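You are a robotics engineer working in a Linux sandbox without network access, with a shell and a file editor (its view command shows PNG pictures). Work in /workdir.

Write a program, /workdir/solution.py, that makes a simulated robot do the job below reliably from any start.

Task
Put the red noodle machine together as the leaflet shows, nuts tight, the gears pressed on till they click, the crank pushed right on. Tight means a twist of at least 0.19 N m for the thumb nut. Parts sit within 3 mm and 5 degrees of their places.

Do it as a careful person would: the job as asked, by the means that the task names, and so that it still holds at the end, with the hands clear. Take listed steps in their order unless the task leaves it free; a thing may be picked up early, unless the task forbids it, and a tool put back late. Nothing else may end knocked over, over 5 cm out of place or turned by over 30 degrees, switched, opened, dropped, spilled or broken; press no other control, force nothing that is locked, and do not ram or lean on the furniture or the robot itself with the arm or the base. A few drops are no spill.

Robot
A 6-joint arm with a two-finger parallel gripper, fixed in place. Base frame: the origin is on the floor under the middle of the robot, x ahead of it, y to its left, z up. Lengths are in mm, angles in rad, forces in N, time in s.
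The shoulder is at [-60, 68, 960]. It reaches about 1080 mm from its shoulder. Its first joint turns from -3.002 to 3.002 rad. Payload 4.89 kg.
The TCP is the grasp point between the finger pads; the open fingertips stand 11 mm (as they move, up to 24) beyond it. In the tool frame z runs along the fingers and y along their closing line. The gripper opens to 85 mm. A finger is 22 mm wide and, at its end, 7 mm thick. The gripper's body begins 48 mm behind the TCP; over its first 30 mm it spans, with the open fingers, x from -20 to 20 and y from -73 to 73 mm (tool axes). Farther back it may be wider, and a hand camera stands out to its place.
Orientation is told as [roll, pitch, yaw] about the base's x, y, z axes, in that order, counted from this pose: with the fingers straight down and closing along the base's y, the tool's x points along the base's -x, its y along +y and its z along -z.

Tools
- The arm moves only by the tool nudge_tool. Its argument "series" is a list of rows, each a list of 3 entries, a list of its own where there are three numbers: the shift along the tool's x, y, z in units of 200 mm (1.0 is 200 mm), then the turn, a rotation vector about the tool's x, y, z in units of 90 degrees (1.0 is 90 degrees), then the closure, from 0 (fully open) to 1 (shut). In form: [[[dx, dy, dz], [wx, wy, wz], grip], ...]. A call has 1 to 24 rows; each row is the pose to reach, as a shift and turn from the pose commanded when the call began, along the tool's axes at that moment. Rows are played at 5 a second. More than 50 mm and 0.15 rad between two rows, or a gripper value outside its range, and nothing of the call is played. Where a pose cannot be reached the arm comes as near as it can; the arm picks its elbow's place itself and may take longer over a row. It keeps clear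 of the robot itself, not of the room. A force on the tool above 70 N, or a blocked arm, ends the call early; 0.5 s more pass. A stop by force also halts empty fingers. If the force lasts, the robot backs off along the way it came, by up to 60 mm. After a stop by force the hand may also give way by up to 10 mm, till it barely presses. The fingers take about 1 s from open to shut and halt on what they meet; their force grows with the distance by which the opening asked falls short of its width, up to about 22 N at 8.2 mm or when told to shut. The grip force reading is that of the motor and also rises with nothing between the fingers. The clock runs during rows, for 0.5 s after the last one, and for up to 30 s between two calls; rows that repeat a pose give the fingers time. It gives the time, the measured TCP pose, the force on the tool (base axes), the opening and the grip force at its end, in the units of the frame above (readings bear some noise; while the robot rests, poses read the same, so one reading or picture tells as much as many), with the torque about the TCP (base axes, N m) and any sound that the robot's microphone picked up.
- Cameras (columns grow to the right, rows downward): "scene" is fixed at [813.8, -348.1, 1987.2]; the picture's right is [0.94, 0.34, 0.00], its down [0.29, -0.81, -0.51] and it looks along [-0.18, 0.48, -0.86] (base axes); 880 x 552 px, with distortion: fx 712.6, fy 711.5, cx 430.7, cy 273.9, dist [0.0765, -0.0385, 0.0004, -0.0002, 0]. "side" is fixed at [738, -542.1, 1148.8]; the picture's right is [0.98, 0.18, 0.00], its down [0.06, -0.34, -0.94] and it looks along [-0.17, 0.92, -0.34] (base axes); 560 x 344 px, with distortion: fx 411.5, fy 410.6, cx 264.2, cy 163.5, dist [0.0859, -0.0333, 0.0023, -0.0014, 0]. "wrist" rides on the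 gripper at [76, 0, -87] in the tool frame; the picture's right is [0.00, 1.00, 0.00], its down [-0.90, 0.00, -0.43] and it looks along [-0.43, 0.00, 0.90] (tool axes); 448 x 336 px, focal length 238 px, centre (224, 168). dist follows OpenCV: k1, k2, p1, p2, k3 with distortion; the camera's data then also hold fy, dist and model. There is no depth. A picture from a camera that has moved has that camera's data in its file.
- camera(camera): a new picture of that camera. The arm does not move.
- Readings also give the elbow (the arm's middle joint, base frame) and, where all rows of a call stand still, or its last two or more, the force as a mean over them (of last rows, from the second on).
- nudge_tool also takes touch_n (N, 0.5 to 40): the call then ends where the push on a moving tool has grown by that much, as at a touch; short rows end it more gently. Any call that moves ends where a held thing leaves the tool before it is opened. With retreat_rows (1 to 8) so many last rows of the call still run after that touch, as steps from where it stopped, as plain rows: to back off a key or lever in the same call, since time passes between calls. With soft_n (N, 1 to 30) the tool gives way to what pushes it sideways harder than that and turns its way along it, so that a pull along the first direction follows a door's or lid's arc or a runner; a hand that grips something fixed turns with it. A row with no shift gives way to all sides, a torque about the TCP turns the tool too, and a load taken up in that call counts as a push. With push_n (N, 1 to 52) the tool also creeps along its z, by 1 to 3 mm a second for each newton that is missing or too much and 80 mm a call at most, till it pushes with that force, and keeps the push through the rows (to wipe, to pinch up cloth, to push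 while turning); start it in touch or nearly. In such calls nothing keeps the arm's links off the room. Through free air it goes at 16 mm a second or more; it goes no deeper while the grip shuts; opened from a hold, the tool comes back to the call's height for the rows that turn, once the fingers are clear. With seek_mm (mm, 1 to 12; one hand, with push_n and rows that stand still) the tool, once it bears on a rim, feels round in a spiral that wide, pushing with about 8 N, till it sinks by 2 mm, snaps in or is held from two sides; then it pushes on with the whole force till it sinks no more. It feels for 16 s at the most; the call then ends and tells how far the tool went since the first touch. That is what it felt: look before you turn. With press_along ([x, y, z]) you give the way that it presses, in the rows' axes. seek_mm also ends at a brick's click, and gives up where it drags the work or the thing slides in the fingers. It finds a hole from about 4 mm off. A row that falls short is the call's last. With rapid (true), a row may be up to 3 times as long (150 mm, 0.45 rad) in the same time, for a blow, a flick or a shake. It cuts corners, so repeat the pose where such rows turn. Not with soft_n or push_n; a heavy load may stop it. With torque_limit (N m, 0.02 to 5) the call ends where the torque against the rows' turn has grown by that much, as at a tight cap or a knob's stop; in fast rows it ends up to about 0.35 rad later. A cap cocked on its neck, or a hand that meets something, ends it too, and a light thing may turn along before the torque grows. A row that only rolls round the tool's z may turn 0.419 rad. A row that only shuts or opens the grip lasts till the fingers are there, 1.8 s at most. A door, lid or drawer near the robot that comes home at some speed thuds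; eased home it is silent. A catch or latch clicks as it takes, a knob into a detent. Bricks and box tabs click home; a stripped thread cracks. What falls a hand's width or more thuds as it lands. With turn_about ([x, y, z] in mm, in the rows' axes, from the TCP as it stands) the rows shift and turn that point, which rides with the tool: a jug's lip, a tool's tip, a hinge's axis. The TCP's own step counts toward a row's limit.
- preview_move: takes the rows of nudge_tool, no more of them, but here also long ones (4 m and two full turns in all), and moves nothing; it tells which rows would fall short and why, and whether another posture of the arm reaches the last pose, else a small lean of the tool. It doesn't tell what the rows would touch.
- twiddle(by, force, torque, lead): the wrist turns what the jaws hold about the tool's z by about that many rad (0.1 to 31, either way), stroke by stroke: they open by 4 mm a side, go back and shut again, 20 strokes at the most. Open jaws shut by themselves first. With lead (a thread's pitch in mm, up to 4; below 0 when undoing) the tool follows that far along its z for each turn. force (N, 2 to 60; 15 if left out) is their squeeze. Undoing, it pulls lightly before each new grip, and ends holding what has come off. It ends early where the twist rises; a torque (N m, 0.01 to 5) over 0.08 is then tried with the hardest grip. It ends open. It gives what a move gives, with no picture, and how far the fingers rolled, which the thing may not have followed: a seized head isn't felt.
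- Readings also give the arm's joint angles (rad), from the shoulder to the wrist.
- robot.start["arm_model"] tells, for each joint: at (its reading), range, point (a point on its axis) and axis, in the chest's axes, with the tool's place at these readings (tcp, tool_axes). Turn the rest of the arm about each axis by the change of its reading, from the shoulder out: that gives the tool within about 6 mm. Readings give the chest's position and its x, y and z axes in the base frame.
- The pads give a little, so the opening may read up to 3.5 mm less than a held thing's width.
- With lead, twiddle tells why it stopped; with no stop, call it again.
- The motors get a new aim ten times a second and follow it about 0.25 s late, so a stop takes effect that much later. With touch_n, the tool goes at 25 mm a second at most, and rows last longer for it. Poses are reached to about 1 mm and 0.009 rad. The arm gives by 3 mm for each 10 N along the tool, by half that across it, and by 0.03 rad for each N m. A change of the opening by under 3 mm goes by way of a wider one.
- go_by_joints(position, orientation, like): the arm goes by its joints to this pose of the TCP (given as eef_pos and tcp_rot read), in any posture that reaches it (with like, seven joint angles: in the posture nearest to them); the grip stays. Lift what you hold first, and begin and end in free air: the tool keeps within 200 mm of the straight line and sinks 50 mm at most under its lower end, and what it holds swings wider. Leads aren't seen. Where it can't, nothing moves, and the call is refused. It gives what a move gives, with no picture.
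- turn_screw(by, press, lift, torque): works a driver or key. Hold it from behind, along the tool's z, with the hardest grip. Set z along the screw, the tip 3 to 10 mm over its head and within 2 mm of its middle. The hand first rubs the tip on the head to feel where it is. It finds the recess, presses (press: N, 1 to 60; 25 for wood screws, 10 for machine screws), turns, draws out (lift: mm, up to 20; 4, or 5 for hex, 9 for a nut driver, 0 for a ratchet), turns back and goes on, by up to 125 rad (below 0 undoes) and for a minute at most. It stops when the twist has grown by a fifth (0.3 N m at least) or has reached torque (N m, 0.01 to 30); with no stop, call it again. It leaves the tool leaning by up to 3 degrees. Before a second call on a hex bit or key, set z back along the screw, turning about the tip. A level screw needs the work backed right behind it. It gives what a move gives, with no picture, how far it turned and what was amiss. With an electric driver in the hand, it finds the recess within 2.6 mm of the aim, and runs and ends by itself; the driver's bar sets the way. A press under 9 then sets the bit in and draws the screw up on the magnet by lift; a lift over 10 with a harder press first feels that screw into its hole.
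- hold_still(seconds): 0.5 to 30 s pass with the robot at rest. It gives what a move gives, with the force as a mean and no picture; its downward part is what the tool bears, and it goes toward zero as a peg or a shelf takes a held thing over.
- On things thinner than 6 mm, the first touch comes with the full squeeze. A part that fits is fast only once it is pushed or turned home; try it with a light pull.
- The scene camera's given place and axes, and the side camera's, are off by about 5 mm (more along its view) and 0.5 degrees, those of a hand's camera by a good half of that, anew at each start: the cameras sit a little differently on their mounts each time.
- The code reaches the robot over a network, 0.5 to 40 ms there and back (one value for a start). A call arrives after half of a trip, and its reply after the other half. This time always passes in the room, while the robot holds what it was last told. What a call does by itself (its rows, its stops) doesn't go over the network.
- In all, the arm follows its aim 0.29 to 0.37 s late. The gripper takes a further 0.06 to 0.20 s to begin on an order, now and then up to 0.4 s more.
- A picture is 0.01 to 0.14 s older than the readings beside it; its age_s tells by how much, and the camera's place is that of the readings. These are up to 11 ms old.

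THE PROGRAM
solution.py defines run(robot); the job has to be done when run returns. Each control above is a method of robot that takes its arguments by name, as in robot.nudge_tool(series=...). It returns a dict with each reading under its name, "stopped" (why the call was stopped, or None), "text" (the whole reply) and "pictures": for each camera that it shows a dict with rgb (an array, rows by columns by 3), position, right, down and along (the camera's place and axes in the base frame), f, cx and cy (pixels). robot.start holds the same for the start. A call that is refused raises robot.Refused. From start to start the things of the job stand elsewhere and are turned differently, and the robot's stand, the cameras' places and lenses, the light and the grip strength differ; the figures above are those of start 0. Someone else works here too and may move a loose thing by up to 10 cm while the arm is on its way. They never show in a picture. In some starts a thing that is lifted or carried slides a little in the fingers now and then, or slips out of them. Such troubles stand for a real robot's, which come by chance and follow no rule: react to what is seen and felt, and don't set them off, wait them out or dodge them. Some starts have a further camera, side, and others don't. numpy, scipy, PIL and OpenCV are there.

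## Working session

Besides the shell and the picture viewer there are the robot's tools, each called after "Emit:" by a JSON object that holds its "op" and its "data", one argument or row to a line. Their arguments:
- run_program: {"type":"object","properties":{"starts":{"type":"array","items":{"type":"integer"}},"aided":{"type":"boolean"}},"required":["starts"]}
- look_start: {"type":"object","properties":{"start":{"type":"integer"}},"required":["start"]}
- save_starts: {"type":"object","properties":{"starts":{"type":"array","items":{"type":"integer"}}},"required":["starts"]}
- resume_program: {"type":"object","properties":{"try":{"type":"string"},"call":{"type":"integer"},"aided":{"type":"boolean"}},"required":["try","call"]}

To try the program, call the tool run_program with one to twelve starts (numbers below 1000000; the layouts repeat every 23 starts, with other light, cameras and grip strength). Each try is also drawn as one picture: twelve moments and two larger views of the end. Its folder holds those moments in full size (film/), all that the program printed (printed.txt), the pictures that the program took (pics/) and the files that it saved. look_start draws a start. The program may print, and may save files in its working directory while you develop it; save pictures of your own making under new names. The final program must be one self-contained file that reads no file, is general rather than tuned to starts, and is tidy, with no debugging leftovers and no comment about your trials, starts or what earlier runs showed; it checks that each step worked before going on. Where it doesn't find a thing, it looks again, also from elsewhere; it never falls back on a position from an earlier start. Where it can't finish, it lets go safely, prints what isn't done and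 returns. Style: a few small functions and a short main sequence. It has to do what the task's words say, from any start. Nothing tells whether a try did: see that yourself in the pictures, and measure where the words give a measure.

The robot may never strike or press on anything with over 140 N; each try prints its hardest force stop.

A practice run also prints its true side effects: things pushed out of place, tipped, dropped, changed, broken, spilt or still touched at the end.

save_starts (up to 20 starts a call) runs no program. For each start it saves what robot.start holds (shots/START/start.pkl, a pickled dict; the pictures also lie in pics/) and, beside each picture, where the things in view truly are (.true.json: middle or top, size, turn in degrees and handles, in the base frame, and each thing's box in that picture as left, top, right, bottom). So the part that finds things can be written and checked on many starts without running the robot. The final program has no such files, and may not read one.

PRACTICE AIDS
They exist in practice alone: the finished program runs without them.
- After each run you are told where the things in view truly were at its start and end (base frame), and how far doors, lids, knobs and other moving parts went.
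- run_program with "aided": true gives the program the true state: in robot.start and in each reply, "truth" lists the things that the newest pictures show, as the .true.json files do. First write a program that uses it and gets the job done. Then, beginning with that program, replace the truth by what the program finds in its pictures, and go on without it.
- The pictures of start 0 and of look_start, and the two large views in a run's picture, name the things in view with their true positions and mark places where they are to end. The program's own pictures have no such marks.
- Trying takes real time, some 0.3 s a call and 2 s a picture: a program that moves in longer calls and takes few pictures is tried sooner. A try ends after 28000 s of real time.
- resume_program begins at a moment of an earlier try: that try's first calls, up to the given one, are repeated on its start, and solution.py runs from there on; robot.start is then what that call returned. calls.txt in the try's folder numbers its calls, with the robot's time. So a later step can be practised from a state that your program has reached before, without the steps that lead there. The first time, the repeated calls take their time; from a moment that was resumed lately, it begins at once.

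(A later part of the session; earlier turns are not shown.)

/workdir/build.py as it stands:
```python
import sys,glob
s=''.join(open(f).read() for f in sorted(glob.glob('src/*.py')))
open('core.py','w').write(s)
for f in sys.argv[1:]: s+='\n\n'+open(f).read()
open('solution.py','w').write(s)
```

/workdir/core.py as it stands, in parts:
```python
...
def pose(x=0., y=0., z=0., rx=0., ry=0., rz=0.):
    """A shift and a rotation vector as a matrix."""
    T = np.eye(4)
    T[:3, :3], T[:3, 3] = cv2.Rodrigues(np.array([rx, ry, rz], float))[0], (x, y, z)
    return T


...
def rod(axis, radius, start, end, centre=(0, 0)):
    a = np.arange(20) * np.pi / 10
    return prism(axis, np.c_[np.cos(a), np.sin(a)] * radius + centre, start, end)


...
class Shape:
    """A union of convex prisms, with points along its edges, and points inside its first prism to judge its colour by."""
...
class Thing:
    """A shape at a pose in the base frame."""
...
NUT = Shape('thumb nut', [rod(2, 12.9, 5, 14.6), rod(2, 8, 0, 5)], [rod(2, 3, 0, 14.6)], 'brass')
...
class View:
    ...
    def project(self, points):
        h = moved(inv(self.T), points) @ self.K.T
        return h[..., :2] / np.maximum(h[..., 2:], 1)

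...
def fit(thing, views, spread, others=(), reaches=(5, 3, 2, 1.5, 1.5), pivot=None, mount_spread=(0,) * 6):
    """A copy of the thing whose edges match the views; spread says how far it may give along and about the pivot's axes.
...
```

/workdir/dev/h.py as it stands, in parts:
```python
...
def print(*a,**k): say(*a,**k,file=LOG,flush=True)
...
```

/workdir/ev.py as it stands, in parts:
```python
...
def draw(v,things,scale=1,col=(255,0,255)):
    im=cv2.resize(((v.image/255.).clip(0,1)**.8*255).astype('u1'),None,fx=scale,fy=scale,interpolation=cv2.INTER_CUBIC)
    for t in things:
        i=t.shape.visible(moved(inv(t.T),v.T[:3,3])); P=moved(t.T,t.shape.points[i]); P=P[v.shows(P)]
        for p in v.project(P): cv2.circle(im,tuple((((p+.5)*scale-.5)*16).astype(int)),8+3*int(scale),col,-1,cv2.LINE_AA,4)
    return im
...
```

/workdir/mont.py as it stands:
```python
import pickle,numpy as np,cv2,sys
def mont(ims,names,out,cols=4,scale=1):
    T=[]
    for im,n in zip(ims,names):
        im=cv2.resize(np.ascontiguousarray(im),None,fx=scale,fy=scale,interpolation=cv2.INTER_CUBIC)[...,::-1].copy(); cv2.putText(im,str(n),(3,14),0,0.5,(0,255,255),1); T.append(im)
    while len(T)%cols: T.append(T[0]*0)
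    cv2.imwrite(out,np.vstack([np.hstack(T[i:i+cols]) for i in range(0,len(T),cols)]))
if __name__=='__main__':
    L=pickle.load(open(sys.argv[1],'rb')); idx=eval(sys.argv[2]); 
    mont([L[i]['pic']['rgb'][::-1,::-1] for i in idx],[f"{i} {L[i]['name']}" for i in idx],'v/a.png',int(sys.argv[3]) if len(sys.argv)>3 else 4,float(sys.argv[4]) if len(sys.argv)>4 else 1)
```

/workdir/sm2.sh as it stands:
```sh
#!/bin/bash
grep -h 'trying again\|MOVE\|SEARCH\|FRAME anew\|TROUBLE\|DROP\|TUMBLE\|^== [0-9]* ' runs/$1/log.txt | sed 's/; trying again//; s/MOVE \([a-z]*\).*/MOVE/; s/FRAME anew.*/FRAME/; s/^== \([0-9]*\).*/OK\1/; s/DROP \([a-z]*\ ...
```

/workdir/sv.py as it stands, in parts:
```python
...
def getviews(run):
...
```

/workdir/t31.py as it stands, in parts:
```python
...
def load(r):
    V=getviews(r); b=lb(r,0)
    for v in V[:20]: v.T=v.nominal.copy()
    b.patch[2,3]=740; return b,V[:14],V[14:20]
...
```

```bash
cd /workdir; cat src/f_bench.py src/g_plan.py
```

```text
# ---------------------------------------------------------------- the table and what is on it

TABLE, TABLE_GREY = 740., np.array([132, 118, 114])
HALF_TURN = np.arange(60) * np.pi / 60
SWEEP_SHIFTS = (0, 50, -50)
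FRAME_BEARINGS = ((.3, -.45, 270), (1.2, .3, 290), (2.6, 0, 250), (-.2, .3, 330), (-1.3, 0, 240), (-2.6, 0, 300))
SEAT_BEARINGS = ((0, .3, 220), (1.6, .3, 220), (-1.6, .3, 220), (0, -.4, 220))
SEARCH_BEARINGS = ((0, -.3, 330), (0, .3, 330), (1.5, .3, 300), (-1.5, .3, 300))


class Bench:
    """What the robot knows of its table, and the looks and moves that rest on that."""

    def __init__(self, robot):
        self.robot, self.arm = robot, Arm(robot)
        self.mount, self.gain = np.eye(4), 1.                            # the hand camera's errors of seat and colour
        self.frame = self.patch = self.held = self.last_seen = None      # held: in the tool's frame
        self.fixtures, self.loose, self.fitted = [], [], []       # fitted: in the machine frame's own

    @property
    def table(self):
        return self.patch[2, 3]

    @property
    def machine(self):
        return [self.frame] + [part.carried(self.frame.T) for part in self.fitted] if self.frame else []

    @property
    def things(self):
        return self.machine + self.loose + self.fixtures

    def around(self, thing=None):
        """What may hide a thing or stand in its place."""
        load = [self.held.carried(self.arm.T)] if self.held else []
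        return [t for t in self.things + load if t is not thing and t.shape is not TRAY]

    def is_clear(self, tool, width, margin, load=None, but=None, height=0):
        """Whether the hand, and a load in it, would keep a margin from the things on the table, and a height above it."""
        movers = [Thing(hand_shape(round(width)), tool)] + ([load.carried(tool)] if load else []) + self.arm.wrist_joints(tool)
        return (min(m.bottom for m in movers) > self.table + max(margin, height)
                and all(m.gap(t, margin) >= margin for t in self.things if t is not but for m in movers))

    def travel(self, goal):
        """Goes up, across and down to a pose, as low as the things on the way allow."""
        arm = self.arm
        least = 70 * (norm((goal - arm.T)[:2, 3]) > 120)
        for height in max(arm.T[2, 3], goal[2, 3]) + np.arange(0, 400, 25):
            a, b = (arm.within_reach(shifted(T, UP * (height - T[2, 3]))) for T in (arm.T, goal))
            across = arm.route(a, b)
            if all(self.is_clear(T, arm.width, 18, self.held, height=least) for T in across):
                break
        if arm.play(arm.route(arm.T, a) + across + arm.route(b, goal)):
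            raise Trouble('the arm was stopped on its way')

    def approach(self, goal):
        if norm((goal - self.arm.T)[:3, 3]) < 25 and norm(turn_of(inv(goal) @ self.arm.T)) < .3:
            self.arm.line(goal)
        else:
            self.travel(goal)

    def look(self):
        self.arm.rest()
        return View(self.arm.picture(), self.gain).on_hand(self.arm.T, self.arm.width, self.mount)

    def look_from(self, tool):
        """A picture from a pose, or from as far above it as the open hand needs."""
        for lift in range(0, 300, 15):
            raised = self.arm.within_reach(shifted(tool, UP * lift))
            if self.is_clear(raised, 85, 10, self.held):
                break
        self.travel(raised)
        if not self.held and self.arm.closure:
            self.arm.open_to(85)
        return self.look()

    def look_round(self, centre, bearings):
        """Pictures of a point from several sides, leans and distances."""
        views, out = [], np.arctan2(centre[1], centre[0])
        for yaw, pitch, distance in bearings:
            tool = pose(rz=out + yaw) @ pose(ry=pitch) @ DOWN
            views.append(self.look_from(placed(tool, centre - moved(tool @ CAMERA, (0, -.12 * distance, distance)))))
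        return views

    def sweep(self, shift=0):
        """Pictures of the whole patch, there and back."""
        stations = [(m * s, y + shift, m) for y, m in ((90, -1), (-150, 1)) for s in np.linspace(-460, 460, 7)]
        return [self.look_from(self.patch @ pose(x, y, 300, rx=-.15) @ pose(rz=np.pi * (m < 0)) @ DOWN) for x, y, m in stations]

    def table_maps(self, views):
        return EdgeMaps(views, self.patch @ pose(0, -50), (660, 400))

    def maps_round(self, point):
        centre = np.r_[point[:2], self.table]
        return EdgeMaps(self.look_round(centre, SEARCH_BEARINGS), placed(self.patch, centre), (170, 170))

    # ------------------------------------------------------------ finding things

    def find_trays(self):
        """Lays the working patch over the two trays that the fixed camera shows; its y points to the robot's side."""
        for turn in (.8, -1.6, .8):
            view = View(self.robot.camera(camera='scene')['pictures']['scene'])
            blobs = blue_blobs(EdgeMaps([view], pose(650, 0, TABLE), (650, 1200)), np.ptp(TRAY.corners, axis=0)[:2])
            pairs = [(one + other, a, b) for (one, a), (other, b) in itertools.product(blobs, blobs) if 480 < norm(b - a) < 760 and a[1] < b[1]]
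            if pairs:
                _, a, b = min(pairs, key=lambda pair: pair[0])
                self.patch = pose(*(a + b) / 2, rz=np.arctan2(*(b - a)[1::-1]))
                return
            self.arm.line(pose(rz=turn) @ self.arm.T)
        raise Trouble('the trays were not found')

    def find_leaflet(self, views):
        """The leaflet stands behind the machine; its printed lines mislead, so it is tried at many places along its foot."""
        behind = EdgeMaps(views, self.patch @ pose(0, -280), (400, 150))
        guesses = find(LEAFLET, [pose()], behind, self.machine, 1, np.pi + rad(np.arange(-21, 22, 3)))
        tries = [measure(Thing(LEAFLET, guess.T @ pose(y=y)), views, self.machine) for guess in guesses for y in range(-160, 161, 10)]
        return sorted(tries, key=lambda t: t.merit)[-1:]

    def balance(self, views):
        """Sets the hand camera's colours so that the table, which fills most of the patch, is of one and the same grey."""
        points = moved(self.patch, np.mgrid[-650:651:25, -400:301:25, :1].reshape(3, -1).T)
        gain = TABLE_GREY / np.median(np.vstack([view.colours(points) for view in views]), 0)
        self.gain = self.gain * gain
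        for view in views:
            view.image *= gain

    def calibrate(self, views):
        """Fits the frame's place and the hand camera's true seat together; tells whether they match the views well."""
        tries = []
        for depth, turn in itertools.product((0, 8, -8), ENDS):
            for view in views:
                view.T = view.nominal @ pose(z=depth)
            frame = Thing(FRAME, placed(turn @ self.frame.T, np.r_[self.frame.T[:2, 3], TABLE]))
            for reaches in ((9, 6, 4, 3), (3, 2, 1.5, 1.5)):
                frame = fit(frame, views, (3, 3, 1, .003, .003, .02), reaches=reaches, mount_spread=(2, 2, 3, .005, .005, .005))
            tries.append((frame, inv(views[0].nominal) @ views[0].T))
        print('  calibrate', 0, [round(t.evidence) for t, _ in tries], '%.2f' % max(t.support for t, _ in tries))  # DEV
        self.frame, self.mount = max(tries, key=lambda pair: pair[0].evidence)
        self.patch[2, 3] = self.frame.T[2, 3]
        for view in views:
            view.T = view.nominal @ self.mount
        return self.frame.support > .35

    def find_frame(self):
        """Sweeps the table till the frame is found and measured; gives the sweep's pictures."""
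        for shift in SWEEP_SHIFTS:
            views = self.sweep(shift)
            self.balance(views)
            self.frame = next(iter(find(FRAME, [pose()], self.table_maps(views), [], 1, least=-np.inf)), None)
            self.fixtures = self.find_leaflet(views)
            if self.frame and self.calibrate(views + self.look_round(self.frame.centre, FRAME_BEARINGS)):
                return views
        raise Trouble('the frame was not found')

    def survey(self):
        """Finds the frame, the fixtures and the loose parts."""
        self.find_trays()
        maps = self.table_maps(self.find_frame())
        self.fixtures += find(TRAY, [pose()], maps, self.machine, 2, HALF_TURN, least=.12)
        for shift in SWEEP_SHIFTS:
            maps = self.table_maps(self.sweep(shift)) if shift else maps
            rows = find(GEAR_ROW, [pose(z=25)], maps, self.around(), 1, least=.12)
            rollers = find(SMOOTH, ROLLER.rests[:1], maps, self.around() + rows, 4)
            print('  stock', 0, len(rows), len(rollers))  # DEV
            if rows and len(rollers) == 4:
                break
        else:
            raise Trouble('the gears and rollers were not all found')
        self.fixtures.append(Thing(GEAR_RACK, rows[0].T))
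        self.loose = [Thing(GEAR, rows[0].T @ pose(y=y)) for y in PEGS] + name_rollers(rollers, maps.views)
        for shape, count in ((GUARD, 1), (CRANK, 1), (HOPPER, 1), (NUT, 4), (WIPER, 2), (BAR, 2)):
            self.loose += find(shape, HANDLING[shape].rests[:HANDLING[shape].usual], maps, self.around(), count)

    def look_closely(self, guess):
        """Measures a guess anew from close by, where it may turn out to lie in another way."""
        views, others = self.look_round(guess.centre, SEAT_BEARINGS), self.around()
        maps = EdgeMaps(views, placed(self.patch, np.r_[guess.T[:2, 3], self.table]), (guess.shape.radius + 20,) * 2)
        tries = [climb(measure(guess, views, others), views, others)] + find_fallen(guess.shape, maps, others)
        return settle(max(tries, key=lambda t: t.evidence), views, others, self.table)

    def search(self, shape):
        """Looks for a missing part where one was last, then all over the table."""
        for shift in [None] * (self.last_seen is not None) + list(SWEEP_SHIFTS):
            maps = self.maps_round(self.last_seen) if shift is None else self.table_maps(self.sweep(shift))
            for guess in find_fallen(shape, maps, self.around(), EVERY_WAY * (shift is None))[:2]:
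                part = self.look_closely(guess)
                print(f'  SEARCH #{CALLS[0]}', shape.name, shift, moved(inv(self.patch), part.centre).round(), 'up', part.T[2, :3], '%.2f %d > %.2f %d' % (guess.support, guess.evidence, part.support, part.evidence))  # DEV
                if part.support > .33:
                    return part
        raise Failure(f'no {shape.name} was found')

    def locate(self, shape):
        """The loose parts of a shape, at least one."""
        if not any(t.shape is shape for t in self.loose):
            self.loose.append(self.search(shape))
        return [t for t in self.loose if t.shape is shape]

    def confirm(self, part, views):
        """Measures a part anew; one that the last view does not show in its place is given up as missing."""
        seen = settle(part, views, self.around(part), self.table)
        last = fit(seen, views[-1:], (3, 3, .1, .001, .001, .03), self.around(part), reaches=(6, 4, 2, 1.5))
        print('   confirm', part.shape.name, (seen.centre - part.centre).round(1), 'z %.1f' % (seen.T - self.patch)[2, 3], '%.2f %.2f' % (seen.support, last.support), (last.centre - seen.centre).round(1))  # DEV
        if seen.support < .2 or last.support < .17 or norm(last.centre - seen.centre) > 3:
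            self.loose.remove(part)
            self.last_seen = part.centre
            raise Trouble(f'the {part.shape.name} is not where it was')
        part.T = seen.T

    def follow_frame(self, view):
        """Where a view does not show the frame in its place, it is found anew; tells whether the hand went off for that."""
        seen = fit(self.frame, [view], (2, 2, .1, .001, .001, .02), self.around(self.frame))
        print('      frame', d6(inv(self.frame.T) @ seen.T)[[0, 1, 5]].round(1), '%.2f' % seen.support)  # DEV
        if seen.support > .25 and norm(seen.centre - self.frame.centre) < 1.6 and norm(turn_of(inv(self.frame.T) @ seen.T)) < .012:
            return False
        maps = self.maps_round(self.frame.centre)
        tries = [measure(self.frame, maps.views, self.around(self.frame))] + find(FRAME, [pose()], maps, [], 1, least=-np.inf)
        self.frame = fit(max(tries, key=lambda t: t.evidence), maps.views, (2, 2, .1, .001, .001, .02), self.around(self.frame))
        print('  FRAME anew', d6(inv(seen.T) @ self.frame.T).round(1), '%.2f' % self.frame.support)  # DEV
        return True


# ---------------------------------------------------------------- choosing grasps and places

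Goal = namedtuple('Goal', 'poses way shorts lead', defaults=(UP, (0,), 35))      # where a part is to go, and from where
Grasp = namedtuple('Grasp', 'cost hold width opening')
SLACKS = ((0, 7, 1.8), (.15, 5, 1.5), (.3, 3.2, 1.2), (.8, 2.3, .3))            # cost, a finger's gap to the part, and to others


def handy_poses(hold, goal):
    """The poses of a goal at which the tool would not lean too far, the most upright first."""
    tilts = np.arccos(np.clip(-np.array(goal.poses)[:, 2, :3] @ hold[:3, 2], -1, 1)).round(2)
    return [goal.poses[i] for i in np.argsort(tilts, kind='stable')[:np.sum(tilts < np.clip(tilt_of(hold) + .1, 1, 1.5))]]


def ways_down(shape, T, best):
    """The poses in which a part may be let go so as to come to rest at T."""
    leans, twins = ONLY + ROCKED.get(shape, []) * best, HANDLING[shape].twins if shape in (NUT, GEAR) else ONLY
    return Goal([T @ lean @ twin for lean in leans for twin in twins])


class Planner(Bench):
    """Works out where the hand has room and reach."""

    def __init__(self, robot):
        super().__init__(robot)
        self.slacks, self.balked = SLACKS[:-1], []        # balked: tool poses that the fingers could not get to

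    def hangs(self, part):
        return part.shape is GEAR and any(t.shape is GEAR_RACK and t.distance(moved(part.T, [(-7, 0, 0)])) < 1.5 for t in self.fixtures)

    def leaving(self, part, tool):
        """The tool's way out with a part: a gear first comes off its peg."""
        free = shifted(tool, part.T[:3, 0] * 26 * self.hangs(part))
        return free, shifted(free, UP * 35)

    def seat_goal(self, shape, seat):
        how = HANDLING[shape]
        return Goal([self.frame.T @ seat @ twin for twin in how.twins], self.frame.T[:3, :3] @ how.way, how.shorts, how.entry + 22)

    def placing(self, hold, width, goal, part=None):
        """The pose of a goal to which the hand can bring a part most nearly upright, and how far short it must stop; or None."""
        for short, T in itertools.product(goal.shorts, handy_poses(hold, goal)):
            tool = shifted(T @ hold, goal.way * short)
            path = tool, tool @ pose(z=-32), shifted(T @ hold, goal.way * goal.lead)
            if all(self.is_clear(at, width + 4, .8, but=part) for at in path) and self.arm.reaches(*path[::-1]):
                return T, short
        return None

    def fitting_slack(self, part, tool, width):
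        """The cost and the opening with which the fingers can go round a part and take it out, or None."""
        free, lifted = self.leaving(part, tool)
        if self.arm.reaches(tool, tool @ pose(z=-45), lifted):
            for cost, slack, margin in self.slacks:
                if all(self.is_clear(T, width + 2 * slack, margin) for T in (tool, tool @ pose(z=-12), tool @ pose(z=-30))):
                    load = part.carried(inv(tool)) if self.hangs(part) else None
                    return (cost, width + 2 * slack) if self.is_clear(lifted, width, 1) and self.is_clear(free, width, .3, load, part) else None
        return None

    def pose_cost(self, tool):
        return tilt_of(tool) + sum(.6 for T in self.balked if norm((T - tool)[:3, 3]) < 10 and abs(T[:3, 1] @ tool[:3, 1]) > .9)

    def plan_grasp(self, part, goal=None):
        """The least awkward grasp that suits both the part's place and a goal, or None."""
        how, best, unsuited = HANDLING[part.shape], None, set()
        options = [(grip.cost + self.pose_cost(part.T @ hold), k, hold) for k, grip in enumerate(how.grips) for hold in grip.holds]
        for cost, k, hold in sorted(options, key=lambda option: option[0]):
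            if best and cost > best.cost:
                break
            width = how.grips[k].width
            handy = k not in unsuited and tilt_of(part.T @ hold) < .9 and (not goal or handy_poses(hold, goal))
            slack = handy and self.fitting_slack(part, part.T @ hold, width)
            if slack and (not best or cost + slack[0] < best.cost):
                if goal and not self.placing(hold, width, goal, part):
                    unsuited.add(k)
                else:
                    best = Grasp(cost + slack[0], hold, width, slack[1])
        return best

    def free_spots(self, shape, maps):
        """For each rest and way round, the spot on bare table or tray where a part has most room, near the robot and off the machine."""
        room, spots = np.pad(maps.room(), PAD), []
        y, x = np.mgrid[0:maps.size[1]:5, 0:maps.size[0]:5].reshape(2, -1)
        at = moved(maps.corner, np.c_[x, y, 0 * x] * CELL)
        merit = np.minimum(norm((at - self.frame.centre)[:, :2], axis=1), 260) - abs(norm(at[:, :2], axis=1) - 600) / 2
        rests = [rest for rest in HANDLING[shape].rests if Thing(shape, rest).bottom < TRAY_FLOOR + 1]
        for (rank, rest), turn in itertools.product(enumerate(rests), spins('rz', 30)):
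            outline = (moved(turn @ rest, some(shape.points, 80))[:, :2] / CELL).round().astype(int) + PAD
            space = room[y[:, None] + outline[:, 1], x[:, None] + outline[:, 0]].min(1)
            score = np.where(space > 8, merit + 6 * np.minimum(space, 35), -np.inf)
            k = score.argmax()
            on_tray = any(t.shape is TRAY and t.distance(at[k:k + 1] + 2 * UP) < 0 for t in self.fixtures)
            if space[k] > 8:
                spots.append((rank, -score[k], placed(maps.corner, at[k] - UP * TRAY_FLOOR * (not on_tray)) @ turn @ rest))
        return [ways_down(shape, T, rank == 0) for rank, _, T in sorted(spots, key=lambda spot: spot[:2])]

    def plan_supposing(self, mover, T, part, goal):
        """The grasp for a part that there would be if the mover, which may be that part, stood at T."""
        real, mover.T = mover.T, T
        grasp = self.plan_grasp(part, goal)
        mover.T = real
        return grasp

    def choose_spot(self, mover, spots, part, goal):
        """A spot for the mover after which the part can go to its goal, or else can go to such a spot; or None."""
        good = []
        for spot in spots:
            if self.plan_supposing(mover, spot.poses[0], part, goal):
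                if self.plan_grasp(mover, spot):
                    return spot
                good += spot.poses
        if good and mover is part:
            return next((spot for spot in spots if self.plan_grasp(part, spot) and self.plan_supposing(part, spot.poses[0], part, Goal(good))), None)
        return None

    def plan_move(self, part, goal):
        """A thing and a spot for it that bring a part nearer to its goal: the part itself, or what is in its way."""
        def distance(thing):
            return min(norm(thing.centre - part.centre), norm(thing.centre - goal.poses[0][:3, 3]))
        maps = None
        for mover in [t for t in sorted(self.loose, key=distance) if t.shape in FREE_STANDING or t is part and t.shape is GEAR][:4]:
            helps = mover is part or self.plan_supposing(mover, shifted(mover.T, UP * 2000), part, goal)
            if helps and self.plan_grasp(mover):
                maps = maps or self.table_maps(self.sweep())
                spot = self.choose_spot(mover, self.free_spots(mover.shape, maps), part, goal)
                if spot:
                    return mover, spot
        self.slacks = SLACKS
        raise Trouble(f'there is no good way to grip the {part.shape.name}')
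```

```bash
cd /workdir; ls runs | tail -30; head -c 3500 runs/025_*/log.txt; echo; wc runs/025_*/log.txt
```

```text
020_start35
020_start36
020_start37
020_start38
022_start25
022_start30
022_start34
022_start36
022_start37
022_start39
022_start41
022_start42
022_start43
022_start44
022_start45
022_start63
023_start28
023_start34
023_start36
023_start37
023_start39
023_start44
024_start26
024_start28
024_start33
024_start36
024_start37
024_start39
024_start44
025_start45
  SEARCH #531 thumb nut 0 [-106.  228.    4.] up [-0.   -0.03  1.  ] 0.46 43 > 0.60 72
   confirm thumb nut [ 0.1 -0.1 -0.1] z -3.8 0.52 0.48 [0.  0.1 0. ]
  take thumb nut tilt 2 cost 0.03 (25.8, 39.8)
   confirm thumb nut [ 0.1  0.  -0.1] z -3.9 0.48 0.41 [ 0.   0.1 -0. ]
   #547 held [-0. -0. -0. -0. -0.  0.] 7 [-0.4 -0.   0.3 -0.  -0.1  0. ] 8 w25.3
== 11h call 547 cpu 26
   #550 held [-0. -0. -0. -0. -0. -0.] 1 [-3.8 -0.1  0.  -0.  -0.1  0. ] 3 w25.3
      frame [ 0.3 -0.5 -0.3] 0.49
   #553 held [-0. -0. -0. -0. -0.  0.] -2 [-3.9 -0.1  0.  -0.  -0.1  0. ] 5 w25.3
  at thumb nut [-0.5  0.4  5.   0.3 -0.2  0.3] tilt 1 short 5.5
  pushed [-0.5  0.4  5.   0.3 -0.2  0.3] [-0.5, 0.3, -0.1] [-0.03, -0.01, 0.02]
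   #562 twiddle {'by': 31, 'force': 15, 'torque': 0.26, 'lead': 1.0} F [-0.3  0.6 -0.2] w 38.6 | mean force: [0.08, -0.18, 0.23] fingers rolled: 18.5 strokes: 7
  twiddled [-0.  -0.6  2.4]
   #564 twiddle {'by': 31, 'force': 15, 'torque': 0.26, 'lead': 1.0} F [-0.3  0.1  0.3] w 38.6 | mean force: [0.21, -0.16, -0.26] fingers rolled: 15.708 strokes: 6
  twiddled [0.2 0.3 0.4]
   #566 twiddle {'by': 31, 'force': 15, 'torque': 0.26, 'lead': 1.0} F [0.3 0.2 0.8] w 38.0 | mean force: [0.04, 0.03, 0.04] fingers rolled: 15.708 strokes: 6
  twiddled [-0.3 -0.9  0.9]
   #568 twiddle {'by': 31, 'force': 15, 'torque': 0.26, 'lead': 1.0} F [ 0.2 -0.8 -0.4] w 37.6 | mean force: [-0.01, -0.05, 0.08] fingers rolled: 15.708 strokes: 6
  twiddled [-0.  -0.2  2.3]
   #570 twiddle {'by': 31, 'force': 15, 'torque': 0.26, 'lead': 1.0} F [-0.6 -1.   0.4] w 38.1 | mean force: [-0.05, 0.07, -0.15] fingers rolled: 15.708 strokes: 6
  twiddled [-0.   0.2 -1.2]
   #572 twiddle {'by': 31, 'force': 15, 'torque': 0.26, 'lead': 1.0} F [ 0.3 -0.4 -0.3] w 38.1 | mean force: [0.0, -0.05, -0.02] fingers rolled: 15.708 strokes: 6
  twiddled [-0.   0.5 -0.1]
  inspect 1 [-1.4 -0.5 -1.5] 0.55
   #579 twiddle {'by': 31, 'force': 15, 'torque': 0.26, 'lead': 1.0} F [-0.1 -1.   0.2] w 38.7 | mean force: [0.03, 0.0, 0.0] fingers rolled: 15.359 strokes: 6
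  twiddled [ 1.8 -2.2  4.9]
   #581 twiddle {'by': 31, 'force': 15, 'torque': 0.26, 'lead': 1.0} F [-0.2 -0.5  0.7] w 38.7 | mean force: [-0.17, 0.06, -0.05] fingers rolled: 15.708 strokes: 6
  twiddled [ 0.3 -0.8 -0.2]
   #583 twiddle {'by': 31, 'force': 15, 'torque': 0.26, 'lead': 1.0} F [ 0.4  0.7 -1.2] w 38.7 | mean force: [0.14, -0.03, -0.08] fingers rolled: 15.708 strokes: 6
  twiddled [-0.1  0.7 -0.6]
   #585 twiddle {'by': 31, 'force': 15, 'torque': 0.26, 'lead': 1.0} F [-0.2 -0.2  0.1] w 38.6 | mean force: [0.11, 0.11, 0.06] fingers rolled: 15.708 strokes: 6
  twiddled [ 0.2 -0.1  1. ]
   #587 twiddle {'by': 31, 'force': 15, 'torque': 0.26, 'lead': 1.0} F [ 1.1 -0.1 -0.5] w 38.0 | mean force: [-0.06, -0.03, -0.04] fingers rolled: 15.708 strokes: 6
  twiddled [0.1 0.2 1.1]
   #589 twiddle {'by': 31, 'force': 15, 'torque': 0.26, 'lead': 1.0} F [ 0.3 -0.2  0. ] w 38.0 | mean force: [0.03, -0.02, 0.11] fingers rolled: 15.708 strokes: 6
  twiddled [-0.2 -0.3  1.4]
  inspect 1 [-1.3 -0.4 -1.1] 0.55
   #596 twiddle {'by': 31, 'force': 15, 'torque': 0.26, 'lead': 1.0} F [ 0.1  0.2 -1.2] w 38.2 | mean force: [0.15, -0.29, 0.05] fingers rolled: 18.5 strokes: 7
  twiddled [ 0.4  0.5 -0.9]
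   #598 twiddle {'by': 31, 'force': 15, 'torque': 0.26, 'lead': 1.0} F [0.2 0.4 0.5] w 38.2 | mean force: [-0.11, -0.08, 0.0] fingers rolled: 15.708 strokes: 6
  twiddled [-0.  -0.1  1.4]
   #600 twiddle {'by': 31, 'force': 15, 'torque': 0.
  116  1738 10196 runs/025_start45/log.txt
```

```bash
cd /workdir; for s in 37 39; do echo "#### $s"; ./sm2.sh 024_start$s 2600; done; cat dev/drop.py dev/x3.py dev/h.py
```

```text
#### 37
OK0|OK3| |DROP smooth| S#142 [329 65 25.] up [-0 0.77 0.64] 0.63 300|OK4|OK7| |DROP bar| S#257 [-283 -17 11.] up [-0 1 -0.] 0.59 610| MOVE| 8 NOGRIP|TROUBLE 7 the bar could not be put in| |TUMBLE thumb| S#743 [-420 -59 17.] up [ 1 -0 -0.] 0.49 61| MOVE|OK9| |DROP gear| S#900 [-318 -57 14.] up [ 1 0 -0.] 0.55 132|OK13|TROUBLE 13 GONE| |DROP guard| S#1039 [-364 5 21.] up [-0.05 -0.97 0.24] 0.49 164| MOVE|the part slipped out of the fingers| S#1174 [-373 6 13.] up [0 0.99 0.17] 0.35 129|NOGRIP| MOVE|the guard cannot be gripped as it lies| 5 NOGRIP|TROUBLE 16 the guard could not be put in|TROUBLE 18 GONE|

#### 39
OK0|the drive roller cannot be gripped as it lies|NOGRIP|OK3| |DROP smooth| S#151 [306 135 24.] up [-0 -0.01 1 ] 0.67 396|OK4|OK7| |DROP bar| S#260 [-159 111 14.] up [ 0 -0.88 0.48] 0.50 386| MOVE|GONE| S#371 [394 96 22.] up [-0.04 1 0.02] 0.41 403| MOVE|the fingers did not close on the bar| MOVE|MET| MOVE|the fingers did not close on the bar| MOVE|MET| MOVE|MET| MOVE|MET| MOVE|GONE|TROUBLE 7 the bar could not be put in| |TUMBLE thumb| S#815 [-329 -30 17.] up [ 1 -0 0.] 0.47 40| 8 NOGRIP|TROUBLE 8 the thumb nut could not be put in| |DROP gear| S#879 [-291 -64 14.] up [1 0.03 0.02] 0.62 173|the arm was stopped on its way|the part slipped out of the fingers| S#936 [-297 -61 14.] up [ 1 0 -0.] 0.62 183| 2 MET|the arm was stopped on its way|MET|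 2 the arm was stopped on its way|TROUBLE 12 the gear could not be put in| |TUMBLE gear| S#1062 [-267 -115 14.] up [ 1 0 -0.] 0.58 160| FRAME|OK14| |DROP guard| S#1174 [-394 66 17.] up [0.01 1 0.01] 0.67 567| 2 MOVE|OK17| |DROP crank| S#1393 [-362 -110 14.] up [-0 0 1.] 0.47 140|OK19|

import random
def drop(b,shape,seat,rng):
    """practice only: lets a part go at a random row of its first carry"""
    b.fetch(shape,seat); arm=b.arm; play=arm.play; twin,_=b.choose_placing(b.seat_goal(shape,seat))
    def cut(path,**o):
        del arm.play
        ok=[k for k,T in enumerate(path) if norm((T[:3,3]-b.frame.centre)[:2])>130] or [0]
        k=min(rng.choice(ok[:12]),20); steps=[inv(arm.T)@T for T in path[:k+3]]; c=1-(b.grasp.width+14)/85
        rows=[[(S[:3,3]/200).tolist(),(turn_of(S)/(np.pi/2)).tolist(),arm.closure if i<k else max(c,0)] for i,S in enumerate(steps)]
        arm.least_width=None; arm.closure=max(c,0); arm.note(b.robot.nudge_tool(series=rows))
        print('  DROP',shape.name,k,len(path),(inv(b.patch)@arm.T)[:3,3].round())
        raise Trouble('the part slipped out of the fingers')
    arm.play=cut
    try: b.travel(b.tool_for(inv(b.frame.T)@twin,HANDLING[shape].entry+22))
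    except Trouble: b.back_off()
def tumble(b,shape,seat,rng):
    """practice only: lets a part go with the tool leaning far"""
    b.fetch(shape,seat); arm=b.arm
    at=moved(b.patch,(rng.uniform(-400,-250),rng.uniform(-130,-30),60)); yaw=np.arctan2(at[1],at[0])
    T=placed(pose(rz=yaw)@pose(ry=-1.25)@DOWN,at)
    while not b.is_clear(T,50,10): T=shifted(T,UP*10)
    b.travel(T); arm.open_to(50); print('  TUMBLE',shape.name,(inv(b.patch)@arm.T)[:3,3].round()); b.back_off()
def off(b,seat): return (d6(inv(b.frame.T)@b.arm.T@b.held.T@inv(placed(seat,np.zeros(3))))-np.r_[seat[:3,3],0,0,0]).round(1)
def run(robot):
    R=RESUMES[min(RESUMES,key=lambda t:abs(t-robot.start['time_s']))] if robot.start['time_s']>1 else None
    b=Fitter(Spy(robot,R)); rng=random.Random(int(abs(robot.start['eef_pos'][0])*10)); plan=KS
    if R:
        restore(b,R); CALLS[0]=R['call']; plan=[(R.get('k',len(b.fitted)),None)]
        if b.held and b.arm.width<1: b.arm.least_width=None; b.back_off()
    else: b.survey(); mark(b,0)
    for k,how in plan:
        shape=STEPS[k][0]; kept=[]
        try:
            if how:
                (drop if how=='d' else tumble)(b,*STEPS[k],rng); mark(b,f'{k}d')
                b.loose.append(b.search(shape)); kept=[t for t in b.loose[:-1] if t.shape is shape]
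                for t in kept: b.loose.remove(t); b.fixtures.append(t)
            b.mount_part(*STEPS[k]); mark(b,k+1)
        except Failure as t:
            print('TROUBLE',k,t); say('TROUBLE',k,t); b.stand_clear(); b.held=None; b.loose,b.fixtures=[t for t in b.loose if t.shape is not shape or not how],b.fixtures+[t for t in b.loose if t.shape is shape and how]
        for t in kept: b.fixtures.remove(t); b.loose.append(t)
    b.stand_clear(); dump()
import pickle,os,time,re
np.set_printoptions(precision=2,suppress=True,linewidth=170)
SH={k:v for k,v in globals().items() if isinstance(v,Shape)}; NM={v:k for k,v in SH.items()}
CALLS=[0]; VIEWS=open('views.pkl','wb')
FULL=open('full.txt','w'); KEYS=set()
LOG=open('log.txt','w'); say=print
def print(*a,**k): say(*a,**k,file=LOG,flush=True)
class Spy:
    def __init__(s,r,R=None):
        s.r=r; s.start=r.start; s.Refused=r.Refused
        if R: s.start={**r.start,**r.hold_still(seconds=.5)}; R['call']+=1
    def __getattr__(s,k):
        def f(**a):
            CALLS[0]+=1; rep=getattr(s.r,k)(**a)
            if k!='camera':
                FULL.write(f'#{CALLS[0]} {k} '+str({x:y for x,y in a.items() if x!='series'})+'\n'+rep['text']+'\n'+str([x for x in rep if x not in KEYS])+'\n'); KEYS.update(rep)
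                extra=[l for l in rep['text'].split('\n') if l.split(':')[0] not in('time_s','eef_pos','tcp_rot','force','ft_torque','width','grip_force','joint angles','elbow','chest position','chest axes','truth')]
                extra=re.sub(r'joints allow[^]]*]|; the commanded pose now lies.*got|the force on the tool changed by as much as was asked','',' '.join(extra))
                if rep.get("stopped") or k not in("nudge_tool","hold_still") or any(w in extra for w in('heard','short','seek','felt')): print(f'   #{CALLS[0]} {k}',{x:y for x,y in a.items() if x not in('series','press_along')},'F',np.array(rep['force']),'w',rep['width'],'|',extra[:400])
            return rep
        return f
def pack(ts): return [(NM[t.shape],t.T) for t in ts if t]
def unpack(l): return [Thing(SH[k],T) for k,T in l]
def state(b): return dict(gain=b.gain,mount=b.mount,patch=b.patch.copy(),frame=pack([b.frame]),held=pack([b.held]),fixtures=pack(b.fixtures),loose=pack(b.loose),fitted=pack(b.fitted),closure=b.arm.closure,grasp=b.grasp and tuple(b.grasp),source=b.source)
def restore(b,d):
    b.gain=d.get('gain',1.); b.mount,b.patch,b.arm.closure=d['mount'],d['patch'],d['closure']; b.frame=unpack(d['frame'])[0]; b.held=(unpack(d['held'])+[None])[0]; b.arm.least_width=b.held and 1.5
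    b.grasp,b.source=d.get('grasp') and Grasp(*d['grasp']),d.get('source')
    b.fixtures,b.loose,b.fitted=(unpack(d[k]) for k in('fixtures','loose','fitted'))
SAVED={}
def mark(b,tag):
    SAVED[tag]=dict(state(b),call=CALLS[0]); pickle.dump(SAVED,open('state.pkl','wb')); print(f'== {tag} call {CALLS[0]} cpu {time.process_time():.0f}')
def d6(T): return np.r_[T[:3,3],np.degrees(turn_of(T))]
_look=Bench.look
def look(b):
    b.arm.rest(); pic=b.arm.picture(); v=View(pic,b.gain).on_hand(b.arm.T,b.arm.width,b.mount)
    pickle.dump(dict(call=CALLS[0],pic=pic,T=b.arm.T,width=b.arm.width,state=state(b) if b.frame else None),VIEWS); VIEWS.flush(); return v
Bench.look=look
_fit=fit; LAST=[None]
def fit(*a,**k): LAST[0]=_fit(*a,**k); return LAST[0]
def dump(): say('cpu',round(time.process_time()))
def wrapm(name,before,after):
    f=getattr(Bench,name)
    def g(b,*a,**k):
        x=before(b,*a); r=f(b,*a,**k); after(b,x,*a); return r
    setattr(Bench,name,g)
```

```bash
cd /workdir; cat sv.py; cat z.py; python3 - <<'E'
import pickle
f=open('runs/025_start45/views.pkl','rb'); cs=[]
while True:
    try: cs.append(pickle.load(f)['call'])
    except EOFError: break
print(cs[:40])
E
```

```text
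"""python3 sv.py run 'calls' [cols] [scale] [overlay 0/1] [crop x0,y0,x1,y1]: views of a run with the state drawn in"""
from ev import *
import core
from mont import mont
SH={k:v for k,v in vars(core).items() if isinstance(v,Shape)}
def unpack(l): return [Thing(SH[k],T) for k,T in l]
def getviews(run):
    f=open(f'runs/{run}/views.pkl','rb'); L=[]; out=[]
    while f.peek(1):
        x=pickle.load(f); L+=x if isinstance(x,list) else [x]
    for l in L:
        s=l['state']; v=View(l['pic'],s.get('gain',1.) if s else 1.).on_hand(l['T'],l['width'],s['mount'] if s else np.eye(4)); v.call=l['call']; v.s=s; v.width=l['width']
        if s:
            v.frame=unpack(s['frame'])[0]; v.held=[t.carried(l['T']) for t in unpack(s['held'])]; v.fitted=[t.carried(v.frame.T) for t in unpack(s['fitted'])]; v.loose=unpack(s['loose']); v.fixtures=unpack(s['fixtures'])
        out.append(v)
    return out
if __name__=='__main__':
    a=sys.argv+[None]*5; V=getviews(a[1]); calls=eval(a[2]); sc=float(a[4] or 1); ims=[]; N=[]
    for c in calls:
        v=min(V,key=lambda v:abs(v.call-c)); o=a[5] or '1'
        im=draw(v,[] if o=='0' or not v.s else v.held if o=='h' else v.held+[v.frame]+v.fitted+v.loose+v.fixtures,sc)
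        if a[6]: x0,y0,x1,y1=(int(k*sc) for k in eval(a[6])); im=im[y0:y1,x0:x1]
        ims.append(im[::-1,::-1]); N.append(v.call)
    mont(ims,N,'v/a.png',int(a[3] or 3),1)
"""python3 z.py run 'list of (call,x0,y0,x1,y1)' scale cols: raw and overlay crops side by side"""
from sv import *
a=sys.argv; V=getviews(a[1]); sc=float(a[3]); ims=[];N=[]
for c,x0,y0,x1,y1 in eval(a[2]):
    v=min(V,key=lambda v:abs(v.call-c))
    for th in ([],v.held+[v.frame]+v.fitted+v.loose):
        im=draw(v,th,sc)[::-1,::-1][int(y0*sc):int(y1*sc),int(x0*sc):int(x1*sc)]
        ims.append(im);N.append(v.call)
mont(ims,N,'v/a.png',int(a[4]),1)
[477, 480, 483, 486, 489, 492, 495, 499, 502, 505, 508, 511, 514, 517, 521, 524, 528, 531, 534, 537, 543, 547, 550, 553, 575, 592, 609, 626, 643, 661, 678, 695]
```

```bash
cd /workdir; python3 sv.py 025_start45 "[521,524,528,531,534,537,543,547,575]" 3 1.2 0
```

```text
(no output)
```

View /workdir/v/a.png

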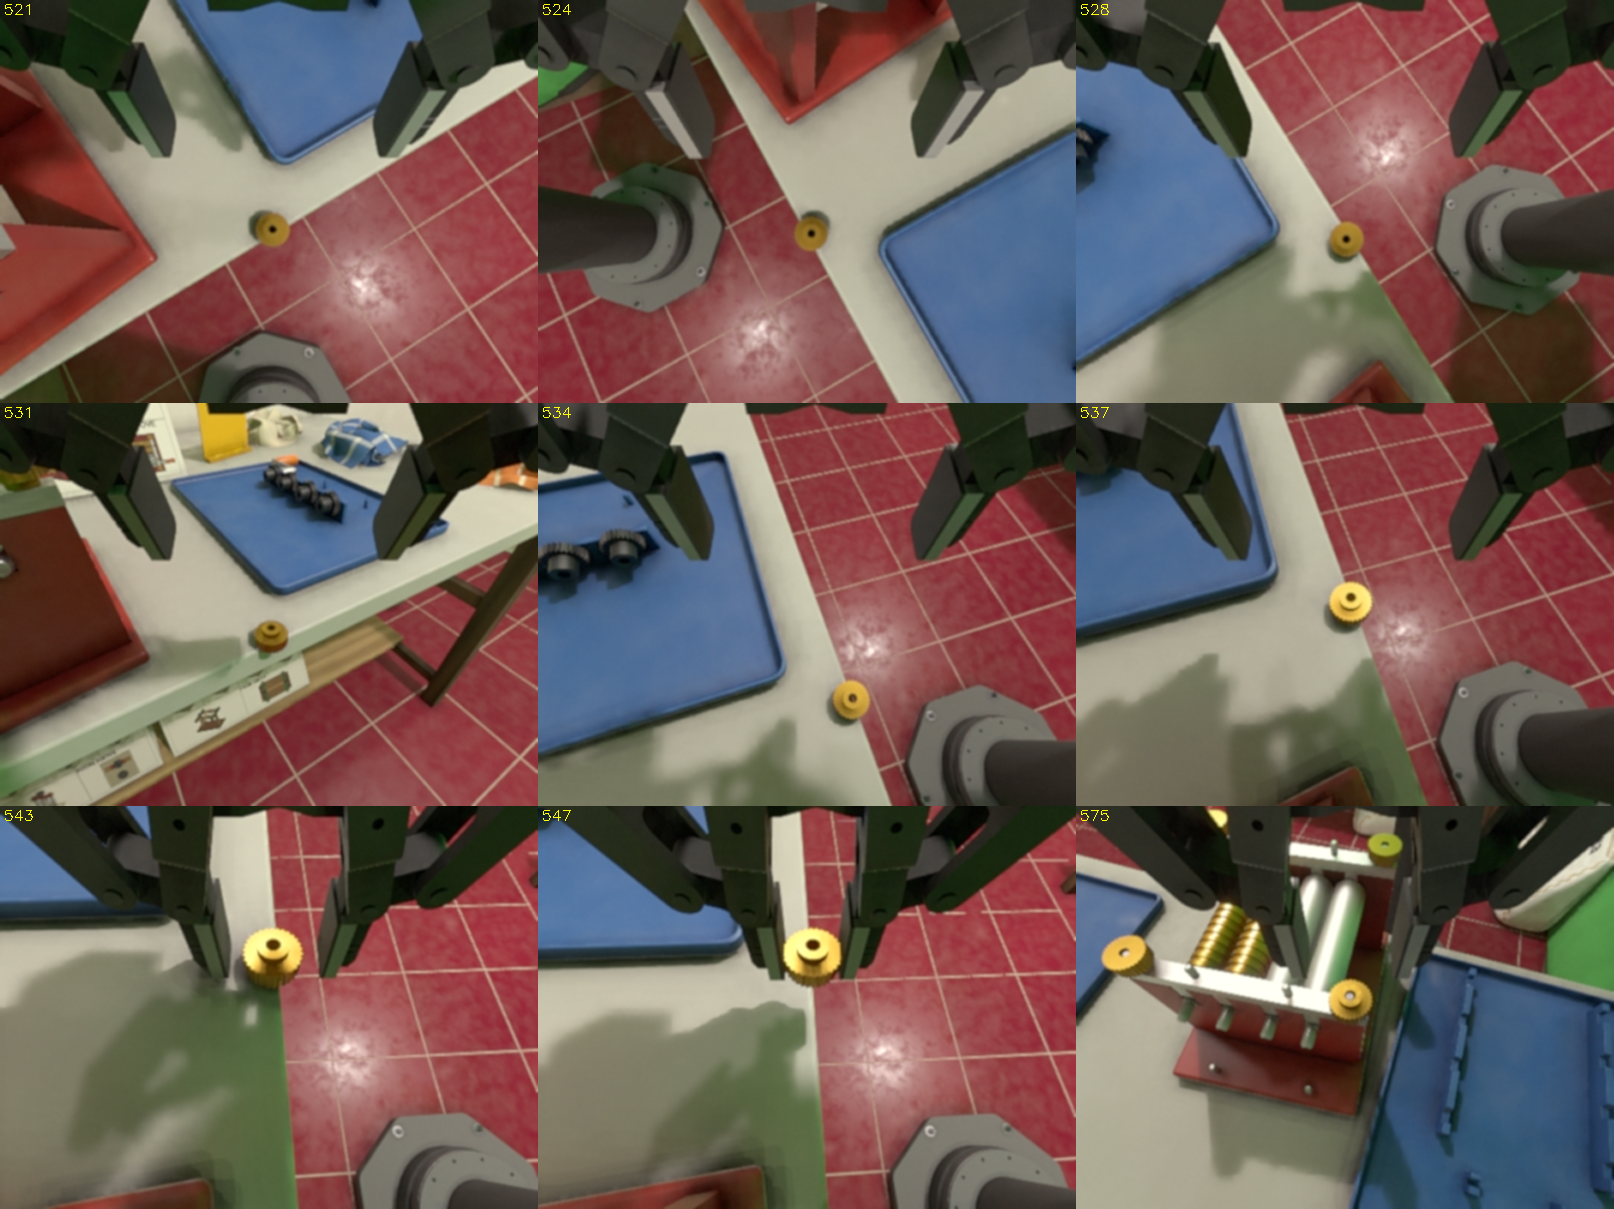

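```bash
cd /workdir; export OMP_NUM_THREADS=1 OPENBLAS_NUM_THREADS=1; python3 build.py >/dev/null; cat > t50.py <<'E'
from sv import *
V=getviews('025_start45'); vs=[v for v in V if v.call in (521,524,528,531,534,537,543)]
nut=[t for t in vs[-1].loose if t.shape is NUT][0]; print(nut.T[:3,3], nut.T[:3,2], vs[-1].s['patch'][2,3])
table=vs[-1].s['patch'][2,3]
def mk(R,H,r,h,hole): return Shape('n',[rod(2,R,h,H),rod(2,r,0,h)],[rod(2,hole,0,H)],'brass')
def score(p,flip=True):
    s=mk(*p); T=pose(*nut.T[:2,3],table+p[1]*flip,rx=np.pi*flip)
    t=fit(Thing(s,T),vs,(2,2,.1,.001,.001,.01),reaches=(3,2,1.5,1.5)); return t
p=np.array([12.9,14.6,8,5,3.])
print('upright',score(p,False).evidence,'flipped',score(p).evidence)
best=score(p).evidence
for step in (1,1,.5,.5,.25):
    for i in range(5):
        for m in (1,-1):
            while True:
                q=p.copy(); q[i]+=m*step; e=score(q).evidence
                if e>best: best,p=e,q
                else: break
    print(p,best,score(p).support,score(p,False).evidence)
ims=[]
for v in vs[2:]:
    t=score(p); u,w=v.project(t.centre).astype(int)
    for th in ([],[t]):
        im=draw(v,th,5)[(w-28)*5:(w+28)*5,(u-28)*5:(u+28)*5][::-1,::-1]; ims.append(im)
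mont(ims,list(range(len(ims))),'v/a.png',6,1)
E
python3 t50.py
```

```text
[508.1276432  131.98827409 735.34109454] [0.02283028 0.01331895 0.99965063] 739.189433327217
upright 40.0563918811786 flipped 75.87800744874738
[12.9 15.6  7.   5.   3. ] 183.09370363320448 0.5560409520296342 56.17471533810064
[12.9 15.6  7.   5.   3. ] 183.09370363320448 0.5560409520296342 56.17471533810064
[12.9 15.6  7.   5.   3. ] 183.09370363320448 0.5560409520296342 56.17471533810064
[12.9 15.6  7.   5.   3. ] 183.09370363320448 0.5560409520296342 56.17471533810064
[12.9  15.6   7.    4.75  2.75] 194.9727128164263 0.5686530683331691 71.83988312333378
```

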